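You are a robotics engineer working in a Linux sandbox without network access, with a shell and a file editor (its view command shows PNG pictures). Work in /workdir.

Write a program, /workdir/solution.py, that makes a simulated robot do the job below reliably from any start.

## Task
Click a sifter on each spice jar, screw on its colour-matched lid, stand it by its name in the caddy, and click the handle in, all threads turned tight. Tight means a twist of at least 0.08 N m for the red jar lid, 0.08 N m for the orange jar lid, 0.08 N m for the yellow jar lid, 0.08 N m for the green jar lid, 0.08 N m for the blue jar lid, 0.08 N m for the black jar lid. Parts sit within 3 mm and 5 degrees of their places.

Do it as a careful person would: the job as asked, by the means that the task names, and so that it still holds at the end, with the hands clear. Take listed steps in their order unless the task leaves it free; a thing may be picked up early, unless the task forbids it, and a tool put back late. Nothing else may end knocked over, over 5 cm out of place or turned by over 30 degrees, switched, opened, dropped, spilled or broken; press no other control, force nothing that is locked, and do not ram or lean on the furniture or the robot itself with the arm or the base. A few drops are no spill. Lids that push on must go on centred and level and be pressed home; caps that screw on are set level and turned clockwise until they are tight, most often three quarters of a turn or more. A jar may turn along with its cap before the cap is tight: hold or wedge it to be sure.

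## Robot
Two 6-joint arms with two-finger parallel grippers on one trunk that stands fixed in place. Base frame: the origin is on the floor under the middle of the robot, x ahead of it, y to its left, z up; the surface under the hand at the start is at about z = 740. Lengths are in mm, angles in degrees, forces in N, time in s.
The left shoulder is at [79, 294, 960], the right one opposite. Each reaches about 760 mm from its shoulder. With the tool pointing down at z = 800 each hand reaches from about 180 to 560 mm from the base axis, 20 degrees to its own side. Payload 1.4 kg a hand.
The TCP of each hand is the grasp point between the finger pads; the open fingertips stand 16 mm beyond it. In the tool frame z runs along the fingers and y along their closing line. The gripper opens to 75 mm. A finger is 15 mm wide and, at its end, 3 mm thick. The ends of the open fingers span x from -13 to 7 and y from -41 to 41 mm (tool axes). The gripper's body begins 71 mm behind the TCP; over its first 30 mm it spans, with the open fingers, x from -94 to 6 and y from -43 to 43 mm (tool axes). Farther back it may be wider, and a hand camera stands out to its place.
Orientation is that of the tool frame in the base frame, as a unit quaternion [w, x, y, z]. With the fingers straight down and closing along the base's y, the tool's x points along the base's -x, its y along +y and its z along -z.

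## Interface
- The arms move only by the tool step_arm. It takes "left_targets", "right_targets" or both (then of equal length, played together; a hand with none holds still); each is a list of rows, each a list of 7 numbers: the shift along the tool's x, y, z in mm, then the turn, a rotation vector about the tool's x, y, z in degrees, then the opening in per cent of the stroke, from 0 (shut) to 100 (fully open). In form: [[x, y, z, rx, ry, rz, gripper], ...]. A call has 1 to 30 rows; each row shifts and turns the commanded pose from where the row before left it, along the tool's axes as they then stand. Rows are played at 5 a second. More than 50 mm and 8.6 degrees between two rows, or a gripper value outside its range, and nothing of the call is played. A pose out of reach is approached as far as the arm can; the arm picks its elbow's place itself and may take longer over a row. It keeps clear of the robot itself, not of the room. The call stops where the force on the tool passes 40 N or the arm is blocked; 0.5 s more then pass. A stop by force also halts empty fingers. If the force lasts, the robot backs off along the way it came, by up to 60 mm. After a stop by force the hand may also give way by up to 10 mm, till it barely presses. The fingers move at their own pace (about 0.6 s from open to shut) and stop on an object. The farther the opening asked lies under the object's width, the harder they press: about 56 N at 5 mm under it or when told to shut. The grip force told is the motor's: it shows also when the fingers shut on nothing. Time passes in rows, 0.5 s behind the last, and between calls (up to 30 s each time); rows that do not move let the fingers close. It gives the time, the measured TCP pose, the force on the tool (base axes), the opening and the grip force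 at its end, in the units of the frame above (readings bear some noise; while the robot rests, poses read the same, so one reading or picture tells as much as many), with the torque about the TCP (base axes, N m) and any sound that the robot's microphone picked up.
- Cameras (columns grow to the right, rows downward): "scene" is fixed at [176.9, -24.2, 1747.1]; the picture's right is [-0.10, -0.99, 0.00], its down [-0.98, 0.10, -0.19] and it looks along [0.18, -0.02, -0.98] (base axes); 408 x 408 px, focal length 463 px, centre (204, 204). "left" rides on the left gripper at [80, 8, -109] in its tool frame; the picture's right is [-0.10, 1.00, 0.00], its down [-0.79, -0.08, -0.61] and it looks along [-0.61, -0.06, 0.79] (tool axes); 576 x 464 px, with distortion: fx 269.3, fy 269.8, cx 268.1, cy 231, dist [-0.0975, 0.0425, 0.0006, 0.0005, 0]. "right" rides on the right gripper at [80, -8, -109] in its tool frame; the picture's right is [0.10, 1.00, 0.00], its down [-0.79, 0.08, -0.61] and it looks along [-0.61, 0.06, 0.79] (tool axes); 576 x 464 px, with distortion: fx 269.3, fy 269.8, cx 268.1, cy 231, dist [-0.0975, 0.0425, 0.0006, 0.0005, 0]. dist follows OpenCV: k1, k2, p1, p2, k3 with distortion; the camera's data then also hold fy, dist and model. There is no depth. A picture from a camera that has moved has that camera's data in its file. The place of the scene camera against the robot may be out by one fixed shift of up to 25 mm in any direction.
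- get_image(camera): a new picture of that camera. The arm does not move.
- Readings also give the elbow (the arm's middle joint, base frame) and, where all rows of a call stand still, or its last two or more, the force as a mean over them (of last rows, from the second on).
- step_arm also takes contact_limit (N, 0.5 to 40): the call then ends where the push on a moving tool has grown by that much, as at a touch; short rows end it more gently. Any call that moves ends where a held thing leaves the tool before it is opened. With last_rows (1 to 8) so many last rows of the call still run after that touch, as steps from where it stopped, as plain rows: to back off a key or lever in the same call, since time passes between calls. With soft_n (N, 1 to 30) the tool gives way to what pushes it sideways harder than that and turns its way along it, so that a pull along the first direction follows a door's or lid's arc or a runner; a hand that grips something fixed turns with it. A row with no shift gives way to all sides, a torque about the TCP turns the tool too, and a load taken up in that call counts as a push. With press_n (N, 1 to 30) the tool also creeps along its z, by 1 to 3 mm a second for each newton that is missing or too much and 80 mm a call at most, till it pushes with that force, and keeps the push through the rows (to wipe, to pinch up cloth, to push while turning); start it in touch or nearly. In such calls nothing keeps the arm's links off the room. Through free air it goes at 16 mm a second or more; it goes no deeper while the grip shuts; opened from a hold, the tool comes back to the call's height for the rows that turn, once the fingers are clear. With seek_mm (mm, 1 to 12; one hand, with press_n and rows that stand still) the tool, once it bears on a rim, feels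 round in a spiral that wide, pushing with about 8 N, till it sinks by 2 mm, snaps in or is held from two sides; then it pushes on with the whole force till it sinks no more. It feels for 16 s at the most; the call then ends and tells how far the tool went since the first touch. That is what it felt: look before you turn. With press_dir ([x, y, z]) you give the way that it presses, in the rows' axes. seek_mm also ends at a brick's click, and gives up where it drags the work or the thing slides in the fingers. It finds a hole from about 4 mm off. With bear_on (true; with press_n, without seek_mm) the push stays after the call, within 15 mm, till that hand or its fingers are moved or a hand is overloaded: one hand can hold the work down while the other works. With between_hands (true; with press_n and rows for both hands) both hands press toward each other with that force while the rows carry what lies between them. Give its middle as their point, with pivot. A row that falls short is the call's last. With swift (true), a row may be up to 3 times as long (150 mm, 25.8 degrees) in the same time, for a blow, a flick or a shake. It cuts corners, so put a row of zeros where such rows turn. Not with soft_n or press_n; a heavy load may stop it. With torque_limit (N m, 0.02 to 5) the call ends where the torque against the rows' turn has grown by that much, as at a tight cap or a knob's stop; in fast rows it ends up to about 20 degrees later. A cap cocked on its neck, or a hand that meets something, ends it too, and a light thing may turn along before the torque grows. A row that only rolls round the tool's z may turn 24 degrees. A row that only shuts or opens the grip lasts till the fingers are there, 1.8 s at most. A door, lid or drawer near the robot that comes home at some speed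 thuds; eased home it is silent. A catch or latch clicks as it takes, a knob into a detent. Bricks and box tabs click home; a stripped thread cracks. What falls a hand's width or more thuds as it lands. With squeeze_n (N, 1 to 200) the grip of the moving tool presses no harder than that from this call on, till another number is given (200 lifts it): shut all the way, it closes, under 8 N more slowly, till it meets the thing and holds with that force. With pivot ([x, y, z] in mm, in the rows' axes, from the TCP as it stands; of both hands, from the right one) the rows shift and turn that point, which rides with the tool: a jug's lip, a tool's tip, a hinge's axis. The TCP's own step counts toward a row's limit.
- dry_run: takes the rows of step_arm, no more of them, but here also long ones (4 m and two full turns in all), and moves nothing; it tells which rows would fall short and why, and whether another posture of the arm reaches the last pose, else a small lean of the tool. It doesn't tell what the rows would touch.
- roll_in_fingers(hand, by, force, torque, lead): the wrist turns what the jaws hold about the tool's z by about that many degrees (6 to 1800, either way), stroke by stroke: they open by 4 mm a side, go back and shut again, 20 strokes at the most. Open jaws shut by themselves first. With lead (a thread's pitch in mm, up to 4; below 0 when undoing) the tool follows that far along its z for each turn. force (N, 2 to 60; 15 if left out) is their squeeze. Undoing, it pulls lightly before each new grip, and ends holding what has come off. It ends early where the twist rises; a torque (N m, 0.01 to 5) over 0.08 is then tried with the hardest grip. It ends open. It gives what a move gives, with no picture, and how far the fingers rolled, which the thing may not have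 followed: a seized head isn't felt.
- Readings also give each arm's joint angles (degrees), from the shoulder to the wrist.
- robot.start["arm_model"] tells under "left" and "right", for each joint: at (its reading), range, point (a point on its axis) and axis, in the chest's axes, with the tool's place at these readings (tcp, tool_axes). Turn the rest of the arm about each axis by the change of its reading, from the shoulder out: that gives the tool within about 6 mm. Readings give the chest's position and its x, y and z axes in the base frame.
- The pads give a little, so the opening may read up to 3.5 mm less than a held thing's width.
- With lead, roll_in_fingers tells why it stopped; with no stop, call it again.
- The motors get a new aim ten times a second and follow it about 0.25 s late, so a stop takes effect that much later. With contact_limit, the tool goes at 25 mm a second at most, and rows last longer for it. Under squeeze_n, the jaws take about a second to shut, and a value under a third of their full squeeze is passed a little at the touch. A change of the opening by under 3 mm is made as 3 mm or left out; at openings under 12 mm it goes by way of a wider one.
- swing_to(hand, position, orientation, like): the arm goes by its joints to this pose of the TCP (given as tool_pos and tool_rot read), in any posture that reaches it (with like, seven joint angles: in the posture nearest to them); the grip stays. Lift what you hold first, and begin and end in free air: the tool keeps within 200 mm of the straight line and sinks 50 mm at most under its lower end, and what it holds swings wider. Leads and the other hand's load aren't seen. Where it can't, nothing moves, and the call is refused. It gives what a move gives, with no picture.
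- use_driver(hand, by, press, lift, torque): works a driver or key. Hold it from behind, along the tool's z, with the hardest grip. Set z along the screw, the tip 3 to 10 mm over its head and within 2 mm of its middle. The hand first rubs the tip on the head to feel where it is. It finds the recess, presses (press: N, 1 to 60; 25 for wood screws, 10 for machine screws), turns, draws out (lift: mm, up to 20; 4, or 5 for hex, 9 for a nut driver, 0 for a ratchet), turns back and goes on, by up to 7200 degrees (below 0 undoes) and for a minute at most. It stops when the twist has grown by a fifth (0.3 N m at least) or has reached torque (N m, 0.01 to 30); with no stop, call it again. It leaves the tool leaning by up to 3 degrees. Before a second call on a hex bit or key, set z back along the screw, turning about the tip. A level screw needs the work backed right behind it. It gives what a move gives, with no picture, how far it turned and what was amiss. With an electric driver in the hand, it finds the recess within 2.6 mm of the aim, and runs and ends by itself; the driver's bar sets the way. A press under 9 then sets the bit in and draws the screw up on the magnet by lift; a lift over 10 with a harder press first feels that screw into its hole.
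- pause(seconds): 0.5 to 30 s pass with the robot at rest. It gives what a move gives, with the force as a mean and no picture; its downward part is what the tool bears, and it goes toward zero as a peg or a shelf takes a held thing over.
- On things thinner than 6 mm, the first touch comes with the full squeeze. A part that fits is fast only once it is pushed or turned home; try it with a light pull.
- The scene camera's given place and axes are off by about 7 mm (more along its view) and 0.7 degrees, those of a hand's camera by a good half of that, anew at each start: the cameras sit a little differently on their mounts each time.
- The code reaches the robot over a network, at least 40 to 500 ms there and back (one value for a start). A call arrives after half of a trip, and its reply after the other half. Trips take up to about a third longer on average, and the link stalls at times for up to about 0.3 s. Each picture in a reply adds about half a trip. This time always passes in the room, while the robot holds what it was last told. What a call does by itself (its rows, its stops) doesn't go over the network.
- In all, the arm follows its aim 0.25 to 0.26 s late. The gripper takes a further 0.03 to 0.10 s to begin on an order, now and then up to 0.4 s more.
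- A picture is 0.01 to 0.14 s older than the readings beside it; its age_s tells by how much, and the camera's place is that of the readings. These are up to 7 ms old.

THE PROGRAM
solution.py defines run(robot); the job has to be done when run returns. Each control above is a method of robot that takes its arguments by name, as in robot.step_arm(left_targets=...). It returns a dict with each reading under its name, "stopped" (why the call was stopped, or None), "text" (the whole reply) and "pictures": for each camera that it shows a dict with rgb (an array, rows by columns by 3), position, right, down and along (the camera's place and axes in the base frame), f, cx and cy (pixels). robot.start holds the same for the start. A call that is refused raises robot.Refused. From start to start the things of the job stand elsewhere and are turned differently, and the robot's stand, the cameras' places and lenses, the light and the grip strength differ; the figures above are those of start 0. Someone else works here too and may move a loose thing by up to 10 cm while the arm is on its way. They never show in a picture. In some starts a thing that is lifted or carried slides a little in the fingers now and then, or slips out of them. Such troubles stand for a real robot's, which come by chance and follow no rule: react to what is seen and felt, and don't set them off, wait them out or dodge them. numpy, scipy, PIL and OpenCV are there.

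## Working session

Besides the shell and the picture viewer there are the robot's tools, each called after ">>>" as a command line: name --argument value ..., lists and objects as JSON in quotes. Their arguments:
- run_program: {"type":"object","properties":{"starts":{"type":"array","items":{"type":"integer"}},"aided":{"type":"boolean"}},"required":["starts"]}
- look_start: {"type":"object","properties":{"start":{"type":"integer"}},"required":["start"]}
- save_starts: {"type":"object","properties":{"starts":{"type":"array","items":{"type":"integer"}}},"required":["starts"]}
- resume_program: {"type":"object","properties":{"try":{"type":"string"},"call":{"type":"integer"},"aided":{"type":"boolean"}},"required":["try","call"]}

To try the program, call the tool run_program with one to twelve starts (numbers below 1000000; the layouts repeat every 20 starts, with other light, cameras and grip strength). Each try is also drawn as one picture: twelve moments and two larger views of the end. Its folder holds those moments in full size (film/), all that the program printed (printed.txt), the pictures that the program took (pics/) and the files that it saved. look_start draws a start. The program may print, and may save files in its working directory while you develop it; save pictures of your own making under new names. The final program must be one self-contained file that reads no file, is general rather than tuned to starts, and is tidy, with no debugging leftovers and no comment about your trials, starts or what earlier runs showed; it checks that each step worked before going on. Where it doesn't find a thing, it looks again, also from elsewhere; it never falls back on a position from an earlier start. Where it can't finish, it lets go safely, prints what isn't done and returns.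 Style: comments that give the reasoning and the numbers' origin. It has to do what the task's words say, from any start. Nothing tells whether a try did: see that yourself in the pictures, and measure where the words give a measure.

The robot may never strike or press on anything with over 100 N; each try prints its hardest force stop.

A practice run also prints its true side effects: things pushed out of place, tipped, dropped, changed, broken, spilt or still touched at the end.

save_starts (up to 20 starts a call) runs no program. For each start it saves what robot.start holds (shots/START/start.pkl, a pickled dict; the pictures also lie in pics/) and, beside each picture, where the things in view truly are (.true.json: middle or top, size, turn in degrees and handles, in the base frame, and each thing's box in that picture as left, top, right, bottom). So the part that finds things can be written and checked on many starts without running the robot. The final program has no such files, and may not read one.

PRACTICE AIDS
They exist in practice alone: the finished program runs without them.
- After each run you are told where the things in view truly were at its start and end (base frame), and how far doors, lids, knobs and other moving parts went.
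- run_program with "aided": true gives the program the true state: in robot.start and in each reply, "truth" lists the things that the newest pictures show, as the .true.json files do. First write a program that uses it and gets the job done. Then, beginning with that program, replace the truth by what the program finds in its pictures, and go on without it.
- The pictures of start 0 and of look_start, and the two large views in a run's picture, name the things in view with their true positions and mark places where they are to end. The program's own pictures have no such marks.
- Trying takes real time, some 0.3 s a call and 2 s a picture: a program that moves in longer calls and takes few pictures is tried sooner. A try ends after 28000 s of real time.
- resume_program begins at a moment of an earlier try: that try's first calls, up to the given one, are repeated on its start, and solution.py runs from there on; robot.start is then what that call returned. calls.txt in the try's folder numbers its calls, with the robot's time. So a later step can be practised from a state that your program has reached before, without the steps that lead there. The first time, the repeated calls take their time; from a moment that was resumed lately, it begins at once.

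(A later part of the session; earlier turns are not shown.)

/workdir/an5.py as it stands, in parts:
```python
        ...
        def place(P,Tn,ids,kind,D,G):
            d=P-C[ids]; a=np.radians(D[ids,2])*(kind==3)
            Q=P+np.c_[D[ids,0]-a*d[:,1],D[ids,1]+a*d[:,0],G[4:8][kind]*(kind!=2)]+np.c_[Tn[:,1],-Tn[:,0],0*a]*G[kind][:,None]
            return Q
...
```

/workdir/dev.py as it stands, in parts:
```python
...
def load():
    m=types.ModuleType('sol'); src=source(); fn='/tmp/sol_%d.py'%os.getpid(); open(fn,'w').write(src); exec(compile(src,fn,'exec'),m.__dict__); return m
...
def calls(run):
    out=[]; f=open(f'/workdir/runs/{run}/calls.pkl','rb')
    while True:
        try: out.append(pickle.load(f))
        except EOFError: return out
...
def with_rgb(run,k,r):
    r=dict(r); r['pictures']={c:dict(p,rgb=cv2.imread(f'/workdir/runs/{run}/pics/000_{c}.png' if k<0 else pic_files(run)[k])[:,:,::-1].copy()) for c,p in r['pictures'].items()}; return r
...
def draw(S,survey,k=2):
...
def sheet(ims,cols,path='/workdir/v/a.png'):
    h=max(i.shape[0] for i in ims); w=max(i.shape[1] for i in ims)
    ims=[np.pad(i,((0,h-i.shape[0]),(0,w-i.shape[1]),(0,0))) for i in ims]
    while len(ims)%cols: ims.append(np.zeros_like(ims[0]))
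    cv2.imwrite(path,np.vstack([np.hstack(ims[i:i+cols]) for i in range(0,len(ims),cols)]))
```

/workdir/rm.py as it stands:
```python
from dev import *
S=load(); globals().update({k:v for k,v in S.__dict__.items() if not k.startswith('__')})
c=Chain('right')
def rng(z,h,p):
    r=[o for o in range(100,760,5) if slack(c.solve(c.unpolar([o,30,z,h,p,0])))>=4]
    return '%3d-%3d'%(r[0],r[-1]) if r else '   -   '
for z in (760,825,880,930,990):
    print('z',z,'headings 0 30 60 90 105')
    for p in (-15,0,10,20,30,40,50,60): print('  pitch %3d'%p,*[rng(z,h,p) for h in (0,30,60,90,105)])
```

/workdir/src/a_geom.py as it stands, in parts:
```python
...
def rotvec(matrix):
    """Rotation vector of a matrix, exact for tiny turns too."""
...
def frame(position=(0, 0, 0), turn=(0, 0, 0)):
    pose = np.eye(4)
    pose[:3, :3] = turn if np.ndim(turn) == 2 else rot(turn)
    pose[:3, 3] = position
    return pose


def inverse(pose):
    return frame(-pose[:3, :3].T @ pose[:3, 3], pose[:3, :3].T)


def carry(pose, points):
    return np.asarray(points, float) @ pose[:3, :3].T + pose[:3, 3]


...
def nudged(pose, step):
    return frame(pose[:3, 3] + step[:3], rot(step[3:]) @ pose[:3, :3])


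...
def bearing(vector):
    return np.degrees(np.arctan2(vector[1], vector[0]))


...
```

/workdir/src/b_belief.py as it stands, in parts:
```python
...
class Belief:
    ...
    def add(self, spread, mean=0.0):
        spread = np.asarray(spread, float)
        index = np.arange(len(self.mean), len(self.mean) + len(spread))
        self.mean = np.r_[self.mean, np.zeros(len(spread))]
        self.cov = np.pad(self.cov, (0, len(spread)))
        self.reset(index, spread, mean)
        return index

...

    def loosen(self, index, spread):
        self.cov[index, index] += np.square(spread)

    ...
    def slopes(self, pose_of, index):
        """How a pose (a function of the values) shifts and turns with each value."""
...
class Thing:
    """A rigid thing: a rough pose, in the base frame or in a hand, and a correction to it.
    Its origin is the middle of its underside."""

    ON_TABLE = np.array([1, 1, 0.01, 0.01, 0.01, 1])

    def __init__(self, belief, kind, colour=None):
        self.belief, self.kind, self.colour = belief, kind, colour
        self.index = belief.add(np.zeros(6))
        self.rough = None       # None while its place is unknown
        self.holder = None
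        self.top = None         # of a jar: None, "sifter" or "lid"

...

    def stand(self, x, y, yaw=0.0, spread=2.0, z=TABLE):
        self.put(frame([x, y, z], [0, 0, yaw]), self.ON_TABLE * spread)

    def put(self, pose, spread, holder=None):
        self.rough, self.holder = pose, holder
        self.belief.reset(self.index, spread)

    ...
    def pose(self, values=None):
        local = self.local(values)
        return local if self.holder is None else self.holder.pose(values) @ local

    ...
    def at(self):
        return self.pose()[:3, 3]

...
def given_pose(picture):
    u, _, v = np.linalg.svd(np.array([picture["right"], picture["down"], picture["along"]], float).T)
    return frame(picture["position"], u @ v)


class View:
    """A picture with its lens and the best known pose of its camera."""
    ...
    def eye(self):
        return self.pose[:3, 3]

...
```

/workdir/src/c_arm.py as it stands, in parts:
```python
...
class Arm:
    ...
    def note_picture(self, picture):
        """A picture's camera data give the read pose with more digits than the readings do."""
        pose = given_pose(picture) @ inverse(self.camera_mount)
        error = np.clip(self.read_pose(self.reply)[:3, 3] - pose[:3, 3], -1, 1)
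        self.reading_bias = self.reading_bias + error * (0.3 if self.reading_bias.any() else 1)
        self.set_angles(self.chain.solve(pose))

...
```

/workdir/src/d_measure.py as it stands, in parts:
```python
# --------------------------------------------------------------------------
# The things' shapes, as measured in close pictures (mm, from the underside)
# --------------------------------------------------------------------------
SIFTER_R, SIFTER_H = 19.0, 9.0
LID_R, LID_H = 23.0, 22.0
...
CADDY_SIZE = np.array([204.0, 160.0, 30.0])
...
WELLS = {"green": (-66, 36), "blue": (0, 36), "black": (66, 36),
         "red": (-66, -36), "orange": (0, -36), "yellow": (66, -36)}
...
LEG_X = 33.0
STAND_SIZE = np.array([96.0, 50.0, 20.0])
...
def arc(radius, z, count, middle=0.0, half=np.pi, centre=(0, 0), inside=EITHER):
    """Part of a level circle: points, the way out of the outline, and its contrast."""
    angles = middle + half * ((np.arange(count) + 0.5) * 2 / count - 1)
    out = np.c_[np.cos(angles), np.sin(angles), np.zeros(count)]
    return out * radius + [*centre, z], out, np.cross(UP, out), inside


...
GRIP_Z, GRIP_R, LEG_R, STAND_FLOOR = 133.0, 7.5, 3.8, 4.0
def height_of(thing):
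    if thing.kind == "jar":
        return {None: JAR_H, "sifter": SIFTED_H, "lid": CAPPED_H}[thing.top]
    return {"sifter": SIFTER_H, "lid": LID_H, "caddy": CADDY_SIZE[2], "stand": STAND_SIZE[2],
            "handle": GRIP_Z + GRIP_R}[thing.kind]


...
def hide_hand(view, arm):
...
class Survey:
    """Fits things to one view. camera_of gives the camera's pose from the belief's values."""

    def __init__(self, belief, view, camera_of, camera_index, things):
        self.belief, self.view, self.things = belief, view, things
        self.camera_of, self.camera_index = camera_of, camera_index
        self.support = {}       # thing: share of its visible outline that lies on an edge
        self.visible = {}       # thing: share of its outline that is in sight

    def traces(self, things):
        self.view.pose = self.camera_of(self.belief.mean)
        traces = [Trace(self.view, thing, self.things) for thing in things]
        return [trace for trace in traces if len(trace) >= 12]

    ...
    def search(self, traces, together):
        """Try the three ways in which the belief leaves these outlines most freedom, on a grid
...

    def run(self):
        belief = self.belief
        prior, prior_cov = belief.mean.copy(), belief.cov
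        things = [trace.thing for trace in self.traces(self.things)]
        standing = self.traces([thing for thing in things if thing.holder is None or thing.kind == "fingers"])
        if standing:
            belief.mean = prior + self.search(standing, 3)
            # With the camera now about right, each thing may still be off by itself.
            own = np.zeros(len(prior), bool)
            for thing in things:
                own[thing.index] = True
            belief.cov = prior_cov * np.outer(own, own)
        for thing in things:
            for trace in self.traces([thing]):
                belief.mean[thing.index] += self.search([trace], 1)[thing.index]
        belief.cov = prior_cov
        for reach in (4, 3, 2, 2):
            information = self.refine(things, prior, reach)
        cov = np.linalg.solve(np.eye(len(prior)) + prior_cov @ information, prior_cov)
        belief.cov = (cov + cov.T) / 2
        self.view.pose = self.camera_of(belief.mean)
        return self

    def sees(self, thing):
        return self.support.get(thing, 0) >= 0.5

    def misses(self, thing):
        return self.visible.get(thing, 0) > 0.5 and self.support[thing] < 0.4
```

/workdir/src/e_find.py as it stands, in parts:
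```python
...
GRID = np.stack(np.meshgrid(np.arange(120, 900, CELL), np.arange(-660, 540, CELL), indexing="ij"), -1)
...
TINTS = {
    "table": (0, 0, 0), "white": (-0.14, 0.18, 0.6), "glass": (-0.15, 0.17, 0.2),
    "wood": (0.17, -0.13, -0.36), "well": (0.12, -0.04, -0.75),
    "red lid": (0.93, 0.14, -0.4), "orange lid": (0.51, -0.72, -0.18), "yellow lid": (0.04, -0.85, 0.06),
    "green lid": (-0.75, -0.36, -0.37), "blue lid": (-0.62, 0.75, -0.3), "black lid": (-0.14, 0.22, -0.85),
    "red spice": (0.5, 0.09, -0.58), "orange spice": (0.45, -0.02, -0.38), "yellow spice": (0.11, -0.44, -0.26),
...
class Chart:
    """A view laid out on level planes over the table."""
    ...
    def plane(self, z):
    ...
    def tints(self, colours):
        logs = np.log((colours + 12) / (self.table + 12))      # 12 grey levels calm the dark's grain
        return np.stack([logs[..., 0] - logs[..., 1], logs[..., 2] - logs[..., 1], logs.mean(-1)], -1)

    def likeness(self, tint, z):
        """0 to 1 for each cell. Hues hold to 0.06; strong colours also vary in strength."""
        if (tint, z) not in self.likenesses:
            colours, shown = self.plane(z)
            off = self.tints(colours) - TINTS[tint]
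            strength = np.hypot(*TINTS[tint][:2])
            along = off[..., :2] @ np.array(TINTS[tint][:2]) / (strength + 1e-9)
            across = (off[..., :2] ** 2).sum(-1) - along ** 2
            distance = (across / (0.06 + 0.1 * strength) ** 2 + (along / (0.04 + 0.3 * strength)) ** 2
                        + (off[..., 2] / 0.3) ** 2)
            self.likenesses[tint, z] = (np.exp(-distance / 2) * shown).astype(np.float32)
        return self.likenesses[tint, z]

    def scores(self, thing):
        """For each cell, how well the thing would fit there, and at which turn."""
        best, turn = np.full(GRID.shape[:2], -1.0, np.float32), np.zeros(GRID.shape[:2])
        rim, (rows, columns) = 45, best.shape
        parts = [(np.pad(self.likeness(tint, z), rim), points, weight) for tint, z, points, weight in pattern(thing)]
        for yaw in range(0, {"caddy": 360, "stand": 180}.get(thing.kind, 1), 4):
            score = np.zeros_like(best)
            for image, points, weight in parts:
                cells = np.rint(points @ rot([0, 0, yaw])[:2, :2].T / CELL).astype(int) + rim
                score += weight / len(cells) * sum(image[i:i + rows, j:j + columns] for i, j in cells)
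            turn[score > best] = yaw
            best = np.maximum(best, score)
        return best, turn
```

View /workdir/v/a.png

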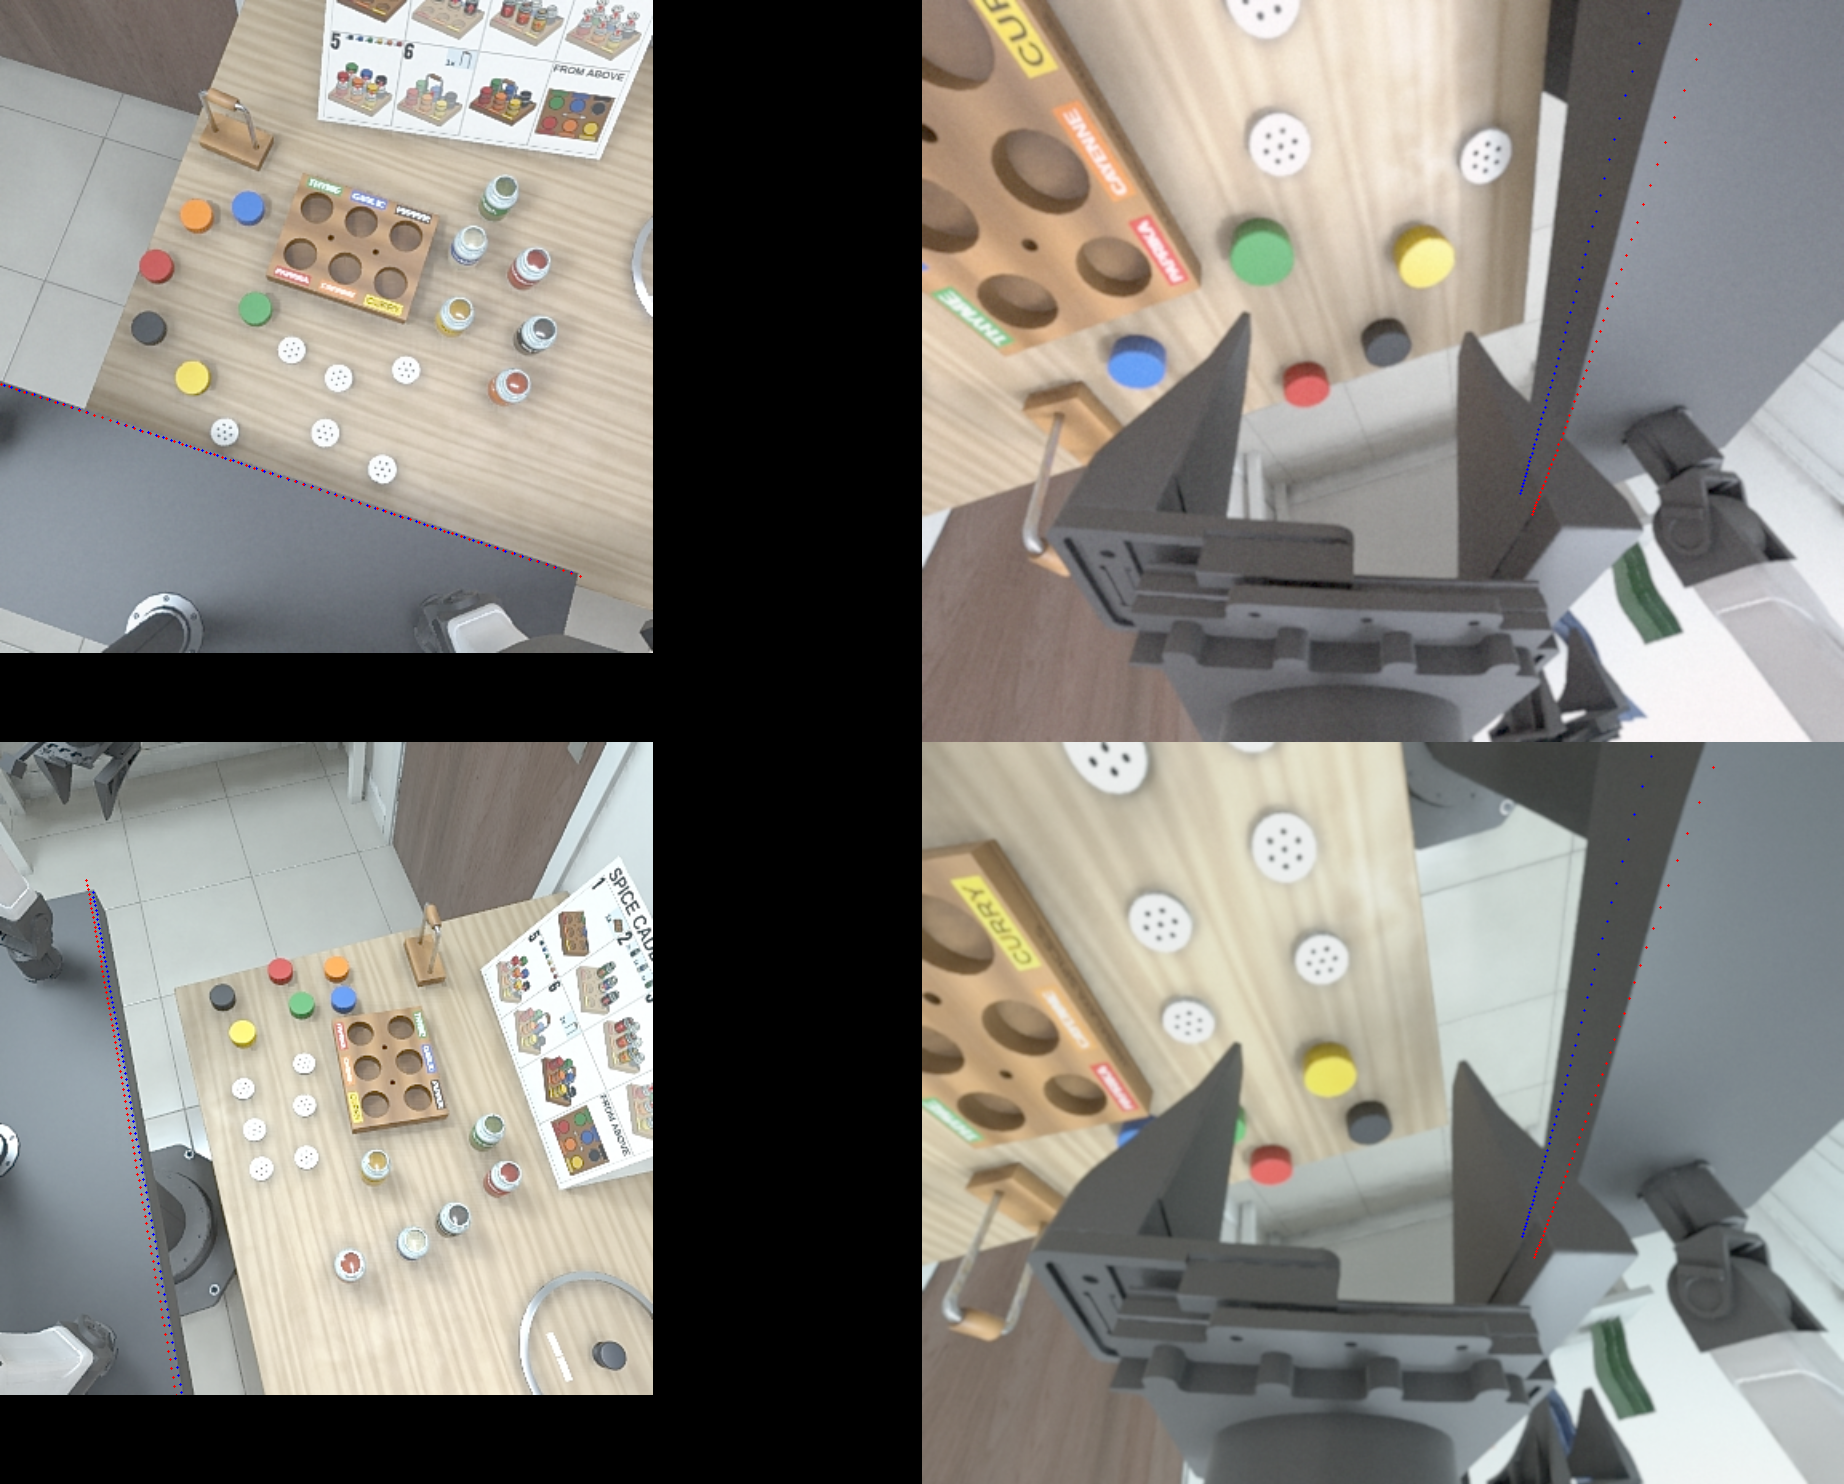

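```bash
cd /workdir
python3 - <<'EOF'
import re
def sub(f,a,b,n=1):
    s=open(f).read(); assert a in s,(f,a); open(f,'w').write(s.replace(a,b,n))
f='src/b_belief.py'
sub(f,'''    def loosen(self, index, spread):''','''    def tie(self, index, slopes):
        """Let freshly reset values also share the errors of those that they were derived from."""
        shared = slopes @ self.cov
        self.cov[index] += shared
        self.cov[:, index] += shared.T
        self.cov[np.ix_(index, index)] += shared @ slopes.T

    def loosen(self, index, spread):''')
sub(f,'''        self.holder = None
        self.top = None ''','''        self.holder = None      # an arm, or the thing that it sits in
        self.top = None ''')
sub(f,'''    """A rigid thing: a rough pose, in the base frame or in a hand, and a correction to it.''','''    """A rigid thing: a rough pose, in the base frame or in its holder's, and a correction to it.''')
sub(f,'''    def stand(self, x, y, yaw=0.0, spread=2.0, z=TABLE):
        self.put(frame([x, y, z], [0, 0, yaw]), self.ON_TABLE * spread)
''','''    def stand(self, x, y, yaw=0.0, spread=2.0):
        self.put(frame([x, y, TABLE], [0, 0, yaw]), self.ON_TABLE * spread)
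''')
f='src/d_measure.py'
sub(f,'''    """Fits things to one view. camera_of gives the camera's pose from the belief's values."""
''','''    """Fits things to one view. camera_of gives the camera's pose from the belief's values;
    things are all that may stand in the way."""
''')
s=open(f).read(); a=s.index('    def run(self):'); b=s.index('        for reach in (4, 3, 2, 2):')
s=s[:a]+'''    def run(self, subjects=None):
        belief = self.belief
        prior, prior_cov = belief.mean.copy(), belief.cov
        things = [trace.thing for trace in self.traces(subjects or self.things)]
        standing = self.traces([t for t in things if not isinstance(t.holder, Arm) or t.kind == "fingers"])
        if standing:
            belief.mean = prior + self.search(standing, 3 if len(standing) > 2 else 1)
        # With all else now about right, each thing may still be off by itself.
        precision = np.linalg.inv(prior_cov + 1e-6 * np.eye(len(prior)))
        for thing in things:
            own = np.ix_(thing.index, thing.index)
            belief.cov = np.zeros_like(prior_cov)
            belief.cov[own] = np.linalg.inv(precision[own])
            for trace in self.traces([thing]):
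                belief.mean += self.search([trace], 1)
        belief.cov = prior_cov
'''+s[b:]
open(f,'w').write(s)
f='src/e_find.py'
sub(f,'''"blue lid": (-0.62, 0.75, -0.3), "black lid": (-0.14, 0.22, -0.85)''','''"blue lid": (-0.65, 0.79, -0.3), "black lid": (-0.16, 0.23, -0.8)''')
sub(f,'''            off = self.tints(colours) - TINTS[tint]
            strength = np.hypot(*TINTS[tint][:2])
            along = off[..., :2] @ np.array(TINTS[tint][:2]) / (strength + 1e-9)
''','''            red, blue, bright = TINTS[tint]
            logs = np.array([red, 0, blue]) + bright - (red + blue) / 3
            wanted = self.tints(np.minimum((self.table + 12) * np.exp(logs) - 12, 252))     # may burn out
            off, strength = self.tints(colours) - wanted, np.hypot(*wanted[:2])
            along = off[..., :2] @ wanted[:2] / (strength + 1e-9)
''')
sub(f,'''        return best, turn
''','''        # A picture of it on the instruction card has no table round it.
        around = ndimage.uniform_filter(self.likeness("table", 0.0), 41 if thing.kind != "caddy" else 101)
        return best * np.clip(around / 0.15, 0, 1), turn
''')
EOF
cat > src/f_room.py <<'EOF'


# --------------------------------------------------------------------------
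# The room: what stands where, and what the hand would touch
# --------------------------------------------------------------------------

def footprint(thing):
    """Half length, half width and corner radius of the space that a thing takes on the table."""
    return {"sifter": (0, 0, SIFTER_R), "lid": (0, 0, LID_R), "jar": (0, 0, LID_R),
            "caddy": (*CADDY_SIZE[:2] / 2, 0), "stand": (*STAND_SIZE[:2] / 2, 0),
            "handle": (LEG_X - 3, 0, GRIP_R)}[thing.kind]


def gap_to(thing, points):
    """Level distance from points to a thing's footprint."""
    pose, (length, width, radius) = thing.pose(), footprint(thing)
    local = (np.asarray(points)[..., :2] - pose[:2, 3]) @ rot([0, 0, bearing(pose[:3, 0])])[:2, :2]
    return np.linalg.norm(np.maximum(np.abs(local) - [length, width], 0), axis=-1) - radius


def hand_points(width):
    """Points on the hand's hull in the tool frame: fingers, rails, motor, camera and wrist."""
    points = []
    for z, front, thick in ((16, -5, 3), (10, -11, 4.2), (4, -17.5, 5.3), (-3, -24, 6.5), (-11, -30.5, 8),
                            (-20, -40, 12), (-30, -50, 16.5), (-41, -68, 21), (-53, -90, 24.5)):
        points += itertools.product(np.linspace(front, 5.5, 2 - int(front / 14)),
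                                    (-width / 2 - thick, width / 2 + thick), [z])
    points += itertools.product(np.linspace(-94, 8, 5), np.linspace(-62, 62, 6), (-60, -90))
    points += itertools.product((74, 102), (-22, 0, 22), (-104, -132))
    points += itertools.product((25, 50), (-12, 12), [-108])
    for z in (-125, -165, -200):
        points += list(arc(36, z, 8, centre=(-44, 0))[0])
    return np.array(points, float)


class Obstacles:
    """Things as upright blocks with rounded corners, with the table and the robot's own plate."""

    def __init__(self, things):
        blocks = [(*t.at[:2], bearing(t.pose()[:3, 0]), *footprint(t), t.at[2] + height_of(t)) for t in things]
        blocks.append((0, 0, 0, 164, 434, 0, 860))
        self.x, self.y, yaw, self.length, self.width, self.radius, self.top = np.array(blocks).T[:, :, None]
        self.cos, self.sin = np.cos(np.radians(yaw)), np.sin(np.radians(yaw))

    def distances(self, points):
        x, y = points[:, 0] - self.x, points[:, 1] - self.y
        aside = np.hypot(np.maximum(np.abs(self.cos * x + self.sin * y) - self.length, 0),
                         np.maximum(np.abs(self.cos * y - self.sin * x) - self.width, 0)) - self.radius
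        above = points[:, 2] - self.top
        return np.where((aside > 0) & (above > 0), np.hypot(aside, above), np.maximum(aside, above)).min(0)

    def clearance(self, pose, hull):
        """mm to spare, beyond what the hand may stray: 2 mm at the TCP and 3 degrees about it."""
        points, lever = carry(pose, hull), np.linalg.norm(hull, axis=1)
        off_table = (points[:, 2] - TABLE - 4)[lever > 35]        # the fingertips may skim the table
        return min((self.distances(points) - 2 - 0.05 * lever).min(), off_table.min())


class Room:
    def __init__(self, robot):
        self.robot = robot
        belief = self.belief = Belief()
        self.arms = [Arm(robot, hand, belief) for hand in SIDE]
        self.scene_pose = given_pose(robot.start["pictures"]["scene"])
        self.scene_error = belief.add([12, 12, 20, 0.6, 0.6, 0.6])
        self.caddy, self.stand, self.handle = (Thing(belief, kind) for kind in ("caddy", "stand", "handle"))
        self.jars = [Thing(belief, "jar", colour) for colour in WELLS]
        self.lids = [Thing(belief, "lid", colour) for colour in WELLS]
        self.sifters = [Thing(belief, "sifter") for _ in WELLS]
        self.handle.put(frame(UP * STAND_FLOOR), [0.5, 0.5, 0.5, 1.5, 0.5, 0.7], self.stand)
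        self.missed = set()     # things not seen where they were believed to be
        self.bare = np.zeros(GRID.shape[:2], bool)      # table that is known to be table

    @property
    def things(self):
        return [self.caddy, self.stand, self.handle, *self.jars, *self.lids, *self.sifters]

    @property
    def known(self):
        return [t for t in self.things if t.rough is not None and getattr(t.holder, "rough", 0) is not None]

    def obstacles(self, *but):
        return Obstacles([t for t in self.known if t not in but and not isinstance(t.holder, Arm)])

    def scene_camera(self, values):
        return nudged(self.scene_pose, values[self.scene_error])

    def look(self, arm):
        picture = self.robot.get_image(camera=arm.hand)["pictures"][arm.hand]
        arm.note_picture(picture)
        view = View(picture, arm.camera())
        hide_hand(view, arm)
        return self.study(Survey(self.belief, view, arm.camera, np.r_[arm.index, arm.mount], self.known))

    def look_from_above(self):
        picture = self.robot.get_image(camera="scene")["pictures"]["scene"]
        view = View(picture, self.scene_camera(self.belief.mean))
        return self.study(Survey(self.belief, view, self.scene_camera, self.scene_error, self.known))

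    def study(self, survey):
        """Measure what is known; then look for what is unknown or no longer in its place."""
        survey.run()
        self.missed = {t for t in self.known if t.holder is None and not survey.sees(t)
                       and (t in self.missed or survey.misses(t))}
        wanted = [t for t in self.things if t.rough is None or t in self.missed]
        if wanted:
            self.find(survey, wanted)
        return survey

    def find(self, survey, wanted):
        chart = Chart(survey.view)
        if chart.table is None:
            return
        scores = {thing: chart.scores(thing) for thing in wanted}
        for _ in range(len(wanted) + 8):
            placed = [t for t in self.known if t not in scores and t.holder is None]
            free = np.min([gap_to(t, GRID) for t in placed] + [np.full(GRID.shape[:2], 99)], 0)
            options = []
            for thing, (score, turn) in scores.items():
                # A thing is moved by 10 cm at most, and like things are laid out together.
                near = [thing] if thing.rough is not None else [t for t in placed if t.kind == thing.kind]
                stray = np.min([gap_to(t, GRID) for t in near], 0) if near else 0
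                merit = (score - np.maximum(stray - 130, 0) / 1500) * (free > sum(footprint(thing)[1:]) - 8)
                cell = np.unravel_index(merit.argmax(), merit.shape)
                if merit[cell] > 0.4:
                    # The caddy goes first, as parts of it look like the stand, and the black lid last.
                    rank = {"caddy": 1, "black lid": -1}.get(str(thing), 0)
                    options.append((rank + merit[cell], thing, cell, turn[cell]))
            if not options:
                return
            _, thing, cell, yaw = max(options, key=lambda option: option[0])
            if self.confirm(survey, thing, GRID[cell], yaw):
                del scores[thing]
            else:
                scores[thing][0][np.linalg.norm(GRID - GRID[cell], axis=-1) < 20] = 0

    def confirm(self, survey, thing, place, yaw):
        """Accept a match of colours if the thing's outline fits there too."""
        belief, height = self.belief, TABLE + height_of(thing)
        before = belief.mean.copy(), belief.cov.copy(), thing.rough
        ray = carry(inverse(survey.view.pose), [*place, height])

        def seen_at(values):
            camera = survey.camera_of(values)
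            way = camera[:3, :3] @ ray
            return frame(camera[:3, 3] + way * (height - camera[2, 3]) / way[2],
                         [0, 0, rotvec(camera[:3, :3] @ survey.view.pose[:3, :3].T)[2]])

        thing.stand(*place, yaw, spread=3.0)
        belief.tie(thing.index, belief.slopes(seen_at, survey.camera_index) * (Thing.ON_TABLE == 1)[:, None])
        survey.things = self.known
        survey.support.pop(thing, None)
        if survey.run([thing]).sees(thing):
            self.missed.discard(thing)
            return True
        belief.mean, belief.cov, thing.rough = before
        survey.things = self.known
        survey.view.pose = survey.camera_of(belief.mean)
        return False
EOF
cat > fd.py <<'EOF'
from dev import *
S=load(); globals().update({k:v for k,v in S.__dict__.items() if not k.startswith('__')})
COL=dict(paprika='red',cayenne='orange',curry='yellow',thyme='green',garlic='blue',pepper='black')
def truth(s):
    tr=json.load(open(glob.glob(f'/workdir/shots/{s%20}/pics/*scene.true.json')[0])); return tr['things'] if isinstance(tr,dict) else tr
def errors(room,tr):
    out=[]
    for t in tr:
        n=t['name'].split(); k=n[-1]; c=COL.get(n[0]) if k=='jar' else n[0] if k=='lid' else None
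        m=[th for th in room.known if th.kind==k and th.colour==c]
        out.append(min([th.at[:2]-t['centre'][:2] for th in m],key=np.linalg.norm) if m else [np.nan]*2)
    return np.array(out)
class Fake:
    def __init__(s,start,pic): s.start=start; s.pic=pic
    def get_image(s,camera): return {'pictures':{camera:s.pic}}
if __name__=='__main__':
  ims=[]; L={}
  for s in range(20):
    st=pickle.load(open(f'shots/{s}/start.pkl','rb')); pic=st['pictures']['scene']
    if s in (3,5,7,8,13,14,15,16):
        r=f'012_start{s}'; pic=with_rgb(r,0,[x for x in calls(r) if x[0]=='get_image'][0][2])['pictures']['scene']
    room=Room(Fake(st,pic)); t=time.time(); sv=room.look_from_above(); e=errors(room,truth(s)); m=np.nanmedian(e,0); d=np.linalg.norm(e-m,axis=1)
    print(s,'%.1fs'%(time.time()-t),'shift',m,'max',np.sort(d[d==d])[-3:],'unknown',[str(t) for t in room.things if t not in room.known],'stand',room.stand.rough is not None and (room.stand.at[:2]-m,round(bearing(room.stand.pose()[:3,0])),round(sv.support[room.stand],2)))
    L[s]=[(t.kind,t.colour,t.at[:2]-m,bearing(t.pose()[:3,0])) for t in room.known]; ims.append(draw(S,sv))
  pickle.dump(L,open('layouts0.pkl','wb')); sheet([ims[i] for i in (0,2,4,10,11,12)],3)
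EOF
python3 fd.py
```

```text
0 2.8s shift [-4.32  9.4 ] max [ 2.79 60.1  67.59] unknown ['yellow jar', 'orange lid', 'sifter'] stand (array([571.64, 191.58]), 87, np.float64(0.72))
1 2.2s shift [-7.97 -0.75] max [ 2.03  2.1  17.33] unknown [] stand (array([655.89, 263.38]), 83, np.float64(0.59))
2 2.6s shift [-3.77 -5.34] max [  3.27 103.75 110.06] unknown ['black lid', 'red lid', 'sifter', 'sifter'] stand (array([635.57, 236.53]), 59, np.float64(0.84))
3 2.4s shift [ 8.48 -2.71] max [3.84 3.94 4.68] unknown [] stand (array([602.59, 153.04]), 84, np.float64(0.78))
4 2.9s shift [ 3.72 -3.19] max [ 5.61  8.01 88.17] unknown ['yellow jar', 'red lid', 'orange lid', 'sifter'] stand (array([627.66, 125.36]), 120, np.float64(0.88))
5 2.2s shift [14.45 -8.09] max [1.35 1.41 1.45] unknown [] stand (array([722.26, -67.67]), 60, np.float64(0.97))
6 2.1s shift [-2.75 13.57] max [2.63 2.7  2.72] unknown [] stand (array([565.17, 153.98]), 80, np.float64(0.94))
7 2.2s shift [-0.68 14.04] max [3.45 3.97 4.42] unknown [] stand (array([581.91, 123.65]), 64, np.float64(0.88))
8 2.1s shift [ 0.84 10.2 ] max [1.73 2.33 2.69] unknown [] stand (array([608.62,  84.23]), 73, np.float64(0.88))
9 2.6s shift [ 6.96 -2.16] max [2.58 2.66 3.41] unknown [] stand (array([599.27, 268.13]), 102, np.float64(0.62))
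10 2.5s shift [-4.33 -3.64] max [ 6.53 88.93 96.85] unknown ['red lid'] stand (array([613.96, 148.  ]), 110, np.float64(0.62))
11 2.7s shift [-1.66 -3.43] max [  8.51  73.57 114.28] unknown ['sifter', 'sifter', 'sifter'] stand (array([563.06, 230.69]), 56, np.float64(0.72))
12 2.0s shift [25.74 -8.24] max [ 19.93  80.35 103.19] unknown ['caddy', 'stand', 'handle', 'yellow jar', 'green lid', 'black lid', 'yellow lid', 'sifter', 'sifter'] stand False
13 2.9s shift [-12.44 -10.3 ] max [ 73.47  90.22 113.4 ] unknown ['green lid', 'red lid', 'sifter', 'sifter', 'sifter'] stand (array([718.71, 207.39]), 86, np.float64(0.69))
14 2.1s shift [-12.17   2.61] max [ 2.65  9.69 21.83] unknown ['green jar', 'black jar', 'red jar', 'yellow jar'] stand (array([673.15, 218.83]), 88, np.float64(0.53))
15 2.6s shift [-6.02  9.71] max [2.47 2.62 2.9 ] unknown [] stand (array([615.19, 203.29]), 107, np.float64(0.97))
16 2.4s shift [ 2.86 -1.05] max [2.56 2.83 3.53] unknown ['orange lid', 'sifter'] stand (array([552.71, 259.56]), 77, np.float64(0.84))
17 2.2s shift [-17.12  -3.98] max [2.41 2.72 3.06] unknown [] stand (array([612.69, 214.6 ]), 89, np.float64(0.66))
18 1.9s shift [-7.37 -9.82] max [3.87 4.11 4.15] unknown ['red lid', 'orange lid'] stand (array([584.32, 237.26]), 78, np.float64(0.72))
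19 2.2s shift [0.11 2.53] max [2.8  2.95 3.01] unknown [] stand (array([613.32, 137.7 ]), 94, np.float64(0.69))
```

```bash
cd /workdir && cat > ed.py <<'EOF'
def sub(f,a,b,n=1):
    f='/workdir/src/'+[x for x in __import__('os').listdir('/workdir/src') if x.startswith(f)][0]
    s=open(f).read(); assert a in s,(f,a); assert n!=1 or s.count(a)==1,(f,a,'not unique'); open(f,'w').write(s.replace(a,b))
def between(f,a,b,new):
    """replace from the start of a up to (not including) b; b=None: to the end"""
    f='/workdir/src/'+[x for x in __import__('os').listdir('/workdir/src') if x.startswith(f)][0]
    s=open(f).read(); assert s.count(a)==1,(f,a); i=s.index(a); j=len(s) if b is None else s.index(b,i+1); open(f,'w').write(s[:i]+new+s[j:])
EOF
python3 - <<'EOF'
from ed import *
between('f','    def confirm(',None,'''    def confirm(self, survey, thing, place, yaw):
        """Accept a match of colours if the thing's outline fits there too."""
        before, camera = thing.rough is not None and thing.pose(), survey.view.pose
        thing.stand(*place, yaw, spread=3.0)
        check = Survey(self.belief, survey.view, lambda values: camera, [], self.known).run([thing])
        # The caddy's colours can't be mistaken, and its size lets a camera's error show most.
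        if not check.sees(thing) and thing is not self.caddy:
            thing.rough = None
            if before is not False:
                thing.put(before, Thing.ON_TABLE * 2)
            return False
        survey.support[thing], survey.visible[thing] = check.support[thing], check.visible[thing]
        self.missed.discard(thing)
        top = thing.at + UP * height_of(thing)

        def placed_by(values):
            error = survey.camera_of(values) @ inverse(camera)
            eye, way = carry(error, camera[:3, 3]), error[:3, :3] @ (top - camera[:3, 3])
            return frame(eye + way * (top[2] - eye[2]) / way[2], [0, 0, rotvec(error[:3, :3])[2]])

        self.belief.loosen(thing.index, Thing.ON_TABLE * 1.5)
        self.belief.tie(thing.index, self.belief.slopes(placed_by, survey.camera_index))
        return True
''')
sub('f','''            self.find(survey, wanted)
''','''            self.find(survey, wanted)
            survey.things = self.known
''')
EOF
python3 fd.py
```

```text
0 2.8s shift [-2.56 13.86] max [ 6.25 61.8  89.66] unknown ['yellow jar', 'orange lid', 'sifter'] stand (array([573.01, 195.22]), 85, np.float64(0.75))
1 2.2s shift [-6.5   8.04] max [8.29 8.35 9.19] unknown [] stand (array([664.12, 246.6 ]), 81, np.float64(0.84))
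2 2.5s shift [ 0.03 -3.84] max [  5.43 102.66 108.91] unknown ['green lid', 'black lid', 'sifter', 'sifter'] stand (array([634.4 , 234.86]), 59, np.float64(0.84))
3 2.2s shift [12.34 -5.4 ] max [8.23 8.23 9.07] unknown [] stand (array([606.9 , 157.81]), 83, np.float64(0.88))
4 2.5s shift [ 1.23 -0.58] max [ 7.68 11.69 88.62] unknown ['yellow jar', 'red lid', 'sifter'] stand (array([630.64, 128.63]), 120, np.float64(0.75))
5 2.4s shift [14.64 -8.34] max [2.53 2.96 3.37] unknown [] stand (array([723.59, -67.91]), 59, np.float64(0.94))
6 2.0s shift [-0.94 20.28] max [4.   4.21 4.69] unknown [] stand (array([567.09, 154.96]), 80, np.float64(0.91))
7 2.0s shift [ 1.51 19.21] max [4.67 4.96 5.07] unknown [] stand (array([582.89, 125.14]), 64, np.float64(0.88))
8 1.9s shift [1.58 5.09] max [3.11 3.64 4.04] unknown [] stand (array([609.18,  85.57]), 73, np.float64(0.88))
9 2.5s shift [10.09  7.27] max [6.21 6.36 7.15] unknown [] stand (array([606.45, 253.12]), 103, np.float64(0.88))
10 2.3s shift [5.24 8.32] max [ 12.81  93.22 101.19] unknown ['red lid'] stand (array([605.43, 149.81]), 103, np.float64(0.78))
11 2.5s shift [-0.71  6.56] max [ 12.92  73.06 113.73] unknown ['sifter', 'sifter', 'sifter'] stand (array([567.35, 232.25]), 55, np.float64(0.75))
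12 2.2s shift [23.29  0.67] max [ 5.71 79.26 89.03] unknown ['caddy', 'yellow jar', 'green lid', 'black lid', 'yellow lid', 'sifter', 'sifter'] stand (array([382.35, -25.9 ]), 145, np.float64(0.53))
13 2.3s shift [-11.53   1.8 ] max [7.8  8.5  9.21] unknown [] stand (array([716.73, 198.89]), 85, np.float64(0.97))
14 2.4s shift [ 4.32 -5.38] max [8.48 9.14 9.29] unknown [] stand (array([654.6 , 225.44]), 88, np.float64(0.84))
15 2.5s shift [ 2.89 12.03] max [0.95 1.07 1.15] unknown [] stand (array([613.3 , 202.16]), 107, np.float64(0.97))
16 2.1s shift [-1.43  9.53] max [ 9.23  9.56 10.64] unknown ['orange lid'] stand (array([558.26, 264.76]), 78, np.float64(0.88))
17 2.2s shift [-14.87   6.02] max [6.99 7.89 8.16] unknown [] stand (array([617.69, 197.17]), 89, np.float64(0.84))
18 2.0s shift [-13.17  -9.32] max [3.17 3.2  3.93] unknown ['red lid', 'orange lid'] stand (array([586.95, 235.39]), 81, np.float64(0.91))
19 2.1s shift [5.58 6.18] max [6.66 6.92 9.35] unknown [] stand (array([606.78, 141.47]), 92, np.float64(0.78))
```

View /workdir/v/a.png

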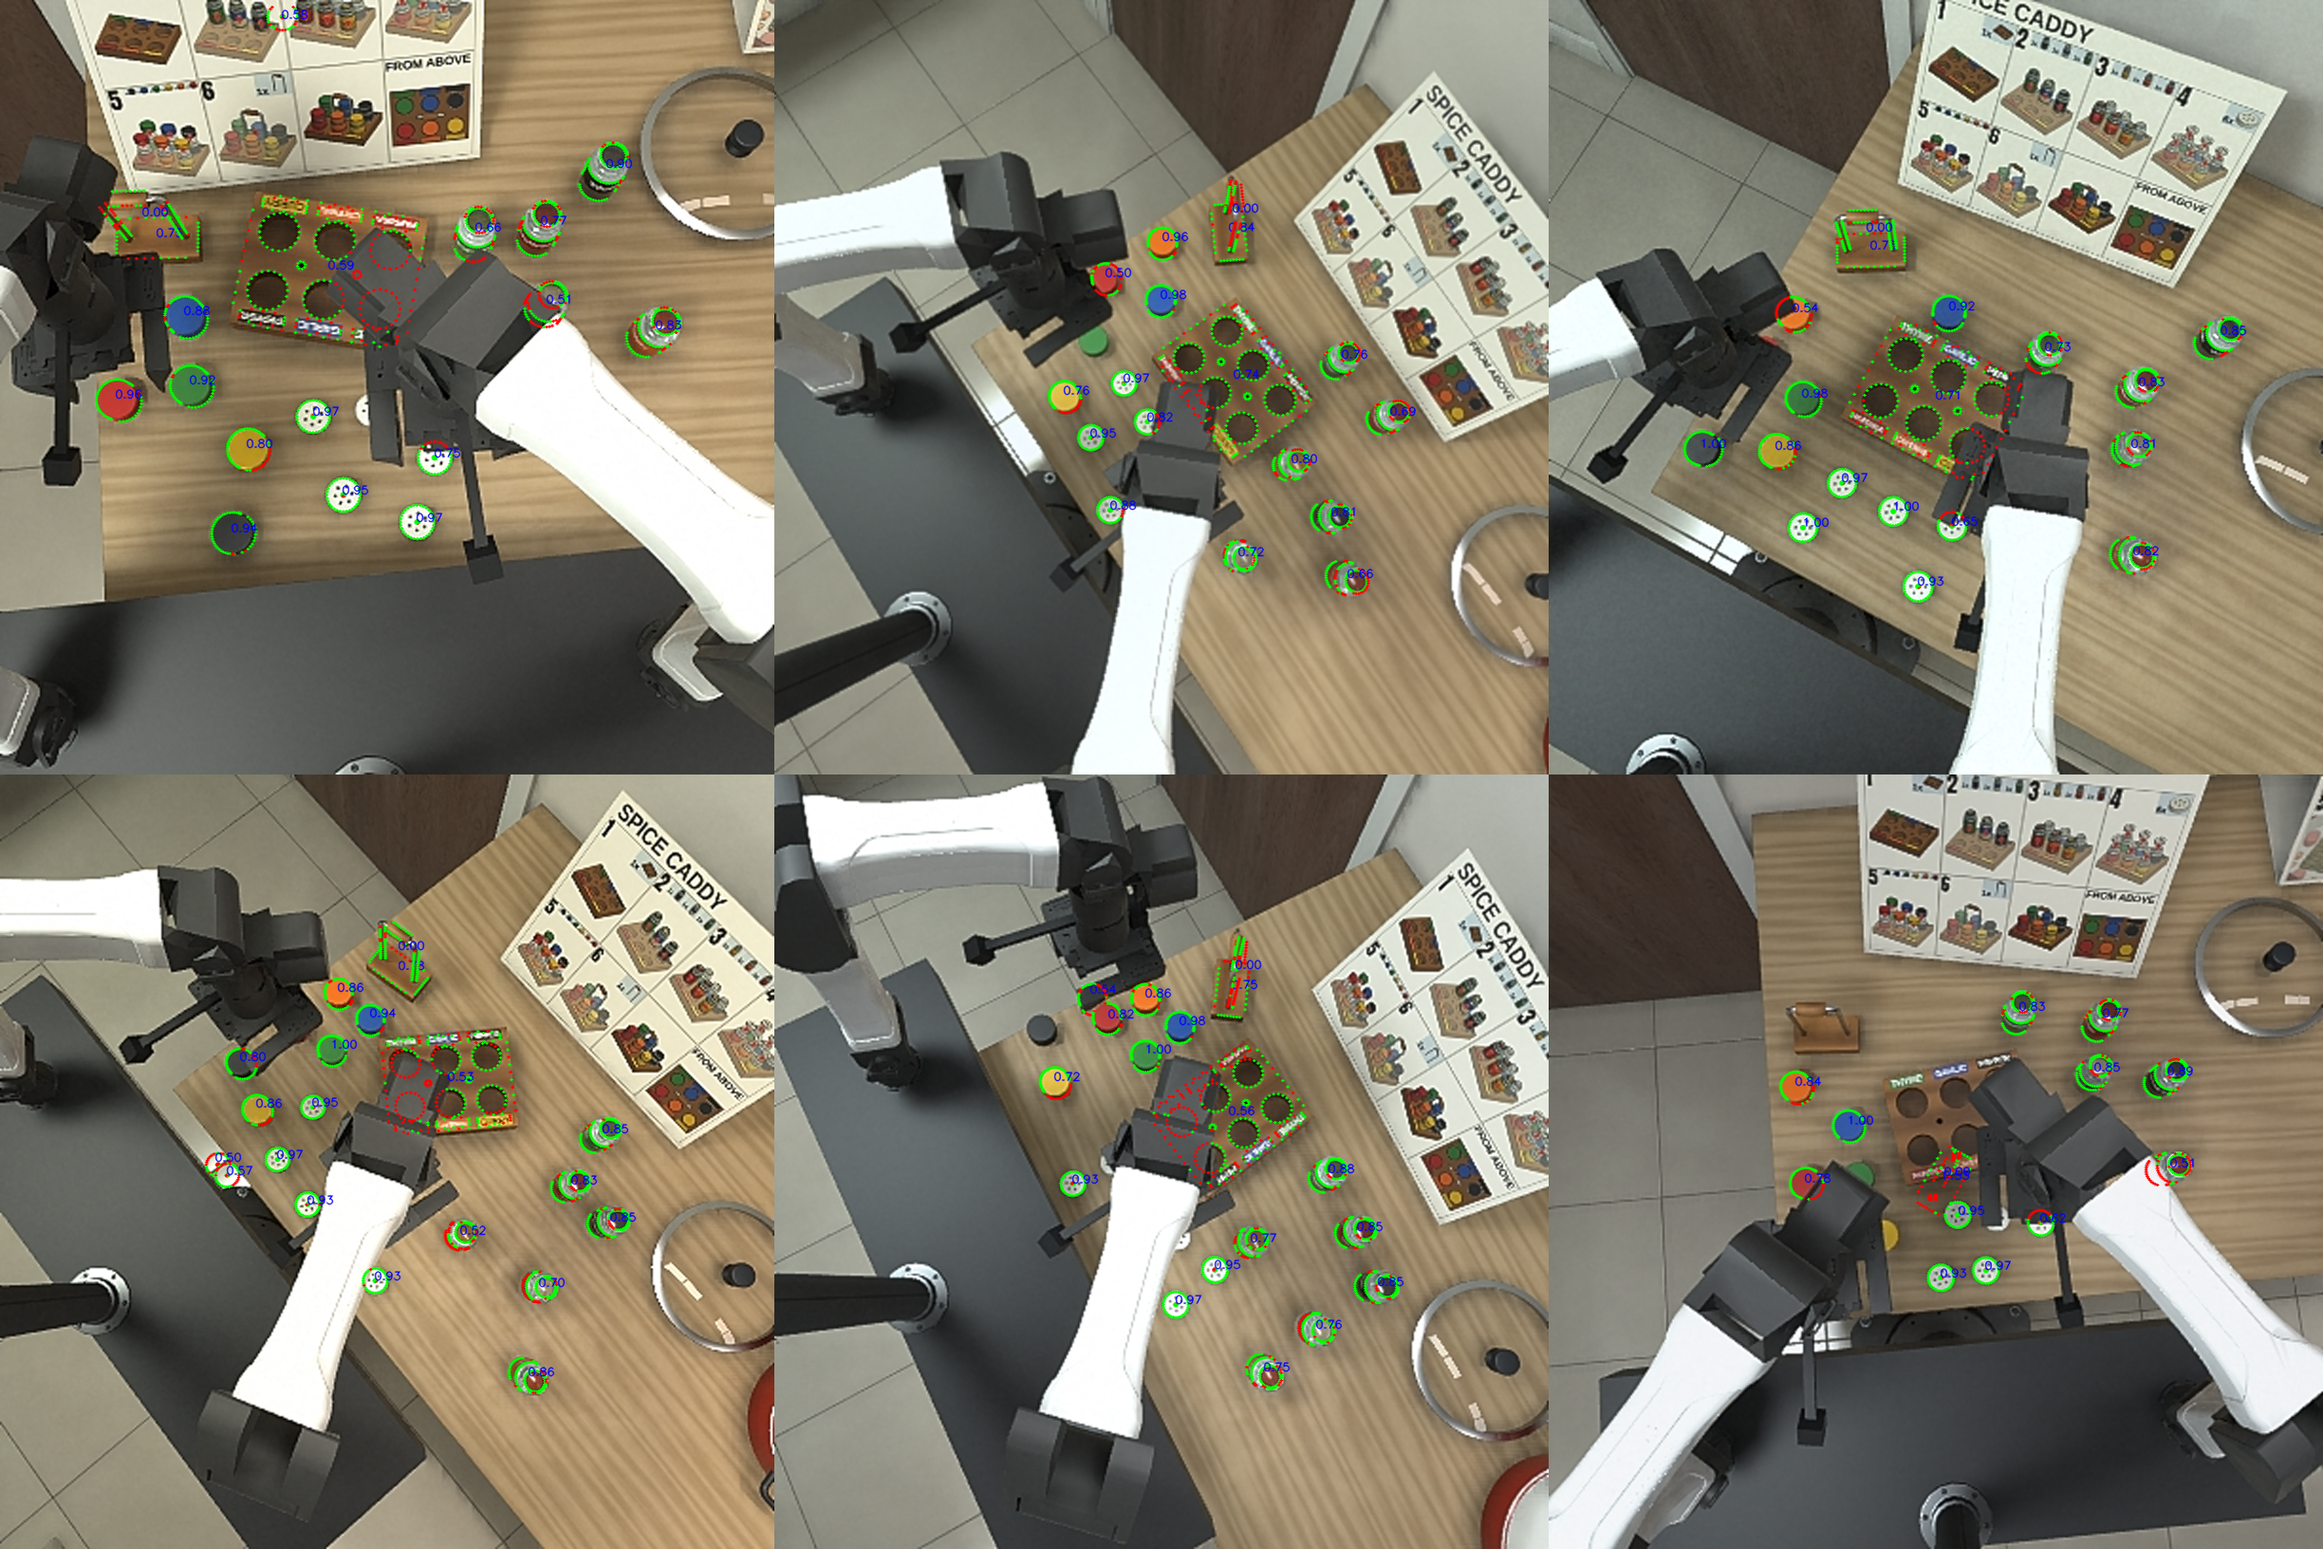

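```bash
cd /workdir && cat > t1.py <<'EOF'
from fd import *
for s in (16,18):
    st=pickle.load(open(f'shots/{s}/start.pkl','rb')); pic=st['pictures']['scene']
    if s==16: r=f'012_start{s}'; pic=with_rgb(r,0,[x for x in calls(r) if x[0]=='get_image'][0][2])['pictures']['scene']
    room=Room(Fake(st,pic)); sv=room.look_from_above(); ch=Chart(sv.view); ar=ndimage.uniform_filter(ch.likeness('table',0.),41); print(ch.table)
    for th in room.lids:
        sc,_=ch.scores(th); c=np.unravel_index(sc.argmax(),sc.shape); print(th,GRID[c],sc[c].round(2),ar[c].round(2),ch.tints(ch.plane(22.)[0][c]),ch.plane(22.)[0][c],sv.support.get(th))
EOF
python3 t1.py
```

```text
[206.97 174.75 130.17]
green lid [339. 255.] 0.8 0.58 [-0.78 -0.36 -0.53] [ 74.25 148.03  73.2 ] 0.98
blue lid [468. 282.] 0.85 0.5 [-0.65  0.78 -0.41] [ 60.48 106.24 183.45] 0.98
black lid [228. 339.] 0.77 0.5 [-0.2   0.23 -0.61] [84.43 88.03 83.72] 1.0
red lid [387. 366.] 0.53 0.32 [ 0.96  0.11 -0.74] [178.41  50.14  41.  ] 0.98
orange lid [468. 351.] 0.23 0.3 [ 0.52 -0.76 -0.44] [244.98 117.88  34.2 ] None
yellow lid [246. 252.] 0.77 0.6 [-0.05 -0.95 -0.09] [253.09 226.14  58.37] 0.92
[167.41 147.15 120.72]
green lid [405. 204.] 0.91 0.47 [-0.74 -0.35 -0.36] [ 73.54 146.94  81.58] 0.92
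blue lid [480. 180.] 0.8 0.44 [-0.61  0.78 -0.39] [ 50.48  90.5  173.71] 1.0
black lid [264. 246.] 0.47 0.71 [-0.2   0.23 -0.4 ] [85.13 93.35 98.64] 1.0
red lid [ 741. -117.] 0.15 0.18 [ 0.81  0.14 -0.66] [139.    47.76  45.58] None
orange lid [ 465. -141.] 0.05 0.73 [ 0.13 -0.51 -0.31] [157.54 119.96  53.84] None
yellow lid [321. 168.] 0.88 0.75 [ 0.04 -0.88  0.06] [250.43 211.22  65.03] 0.72
```

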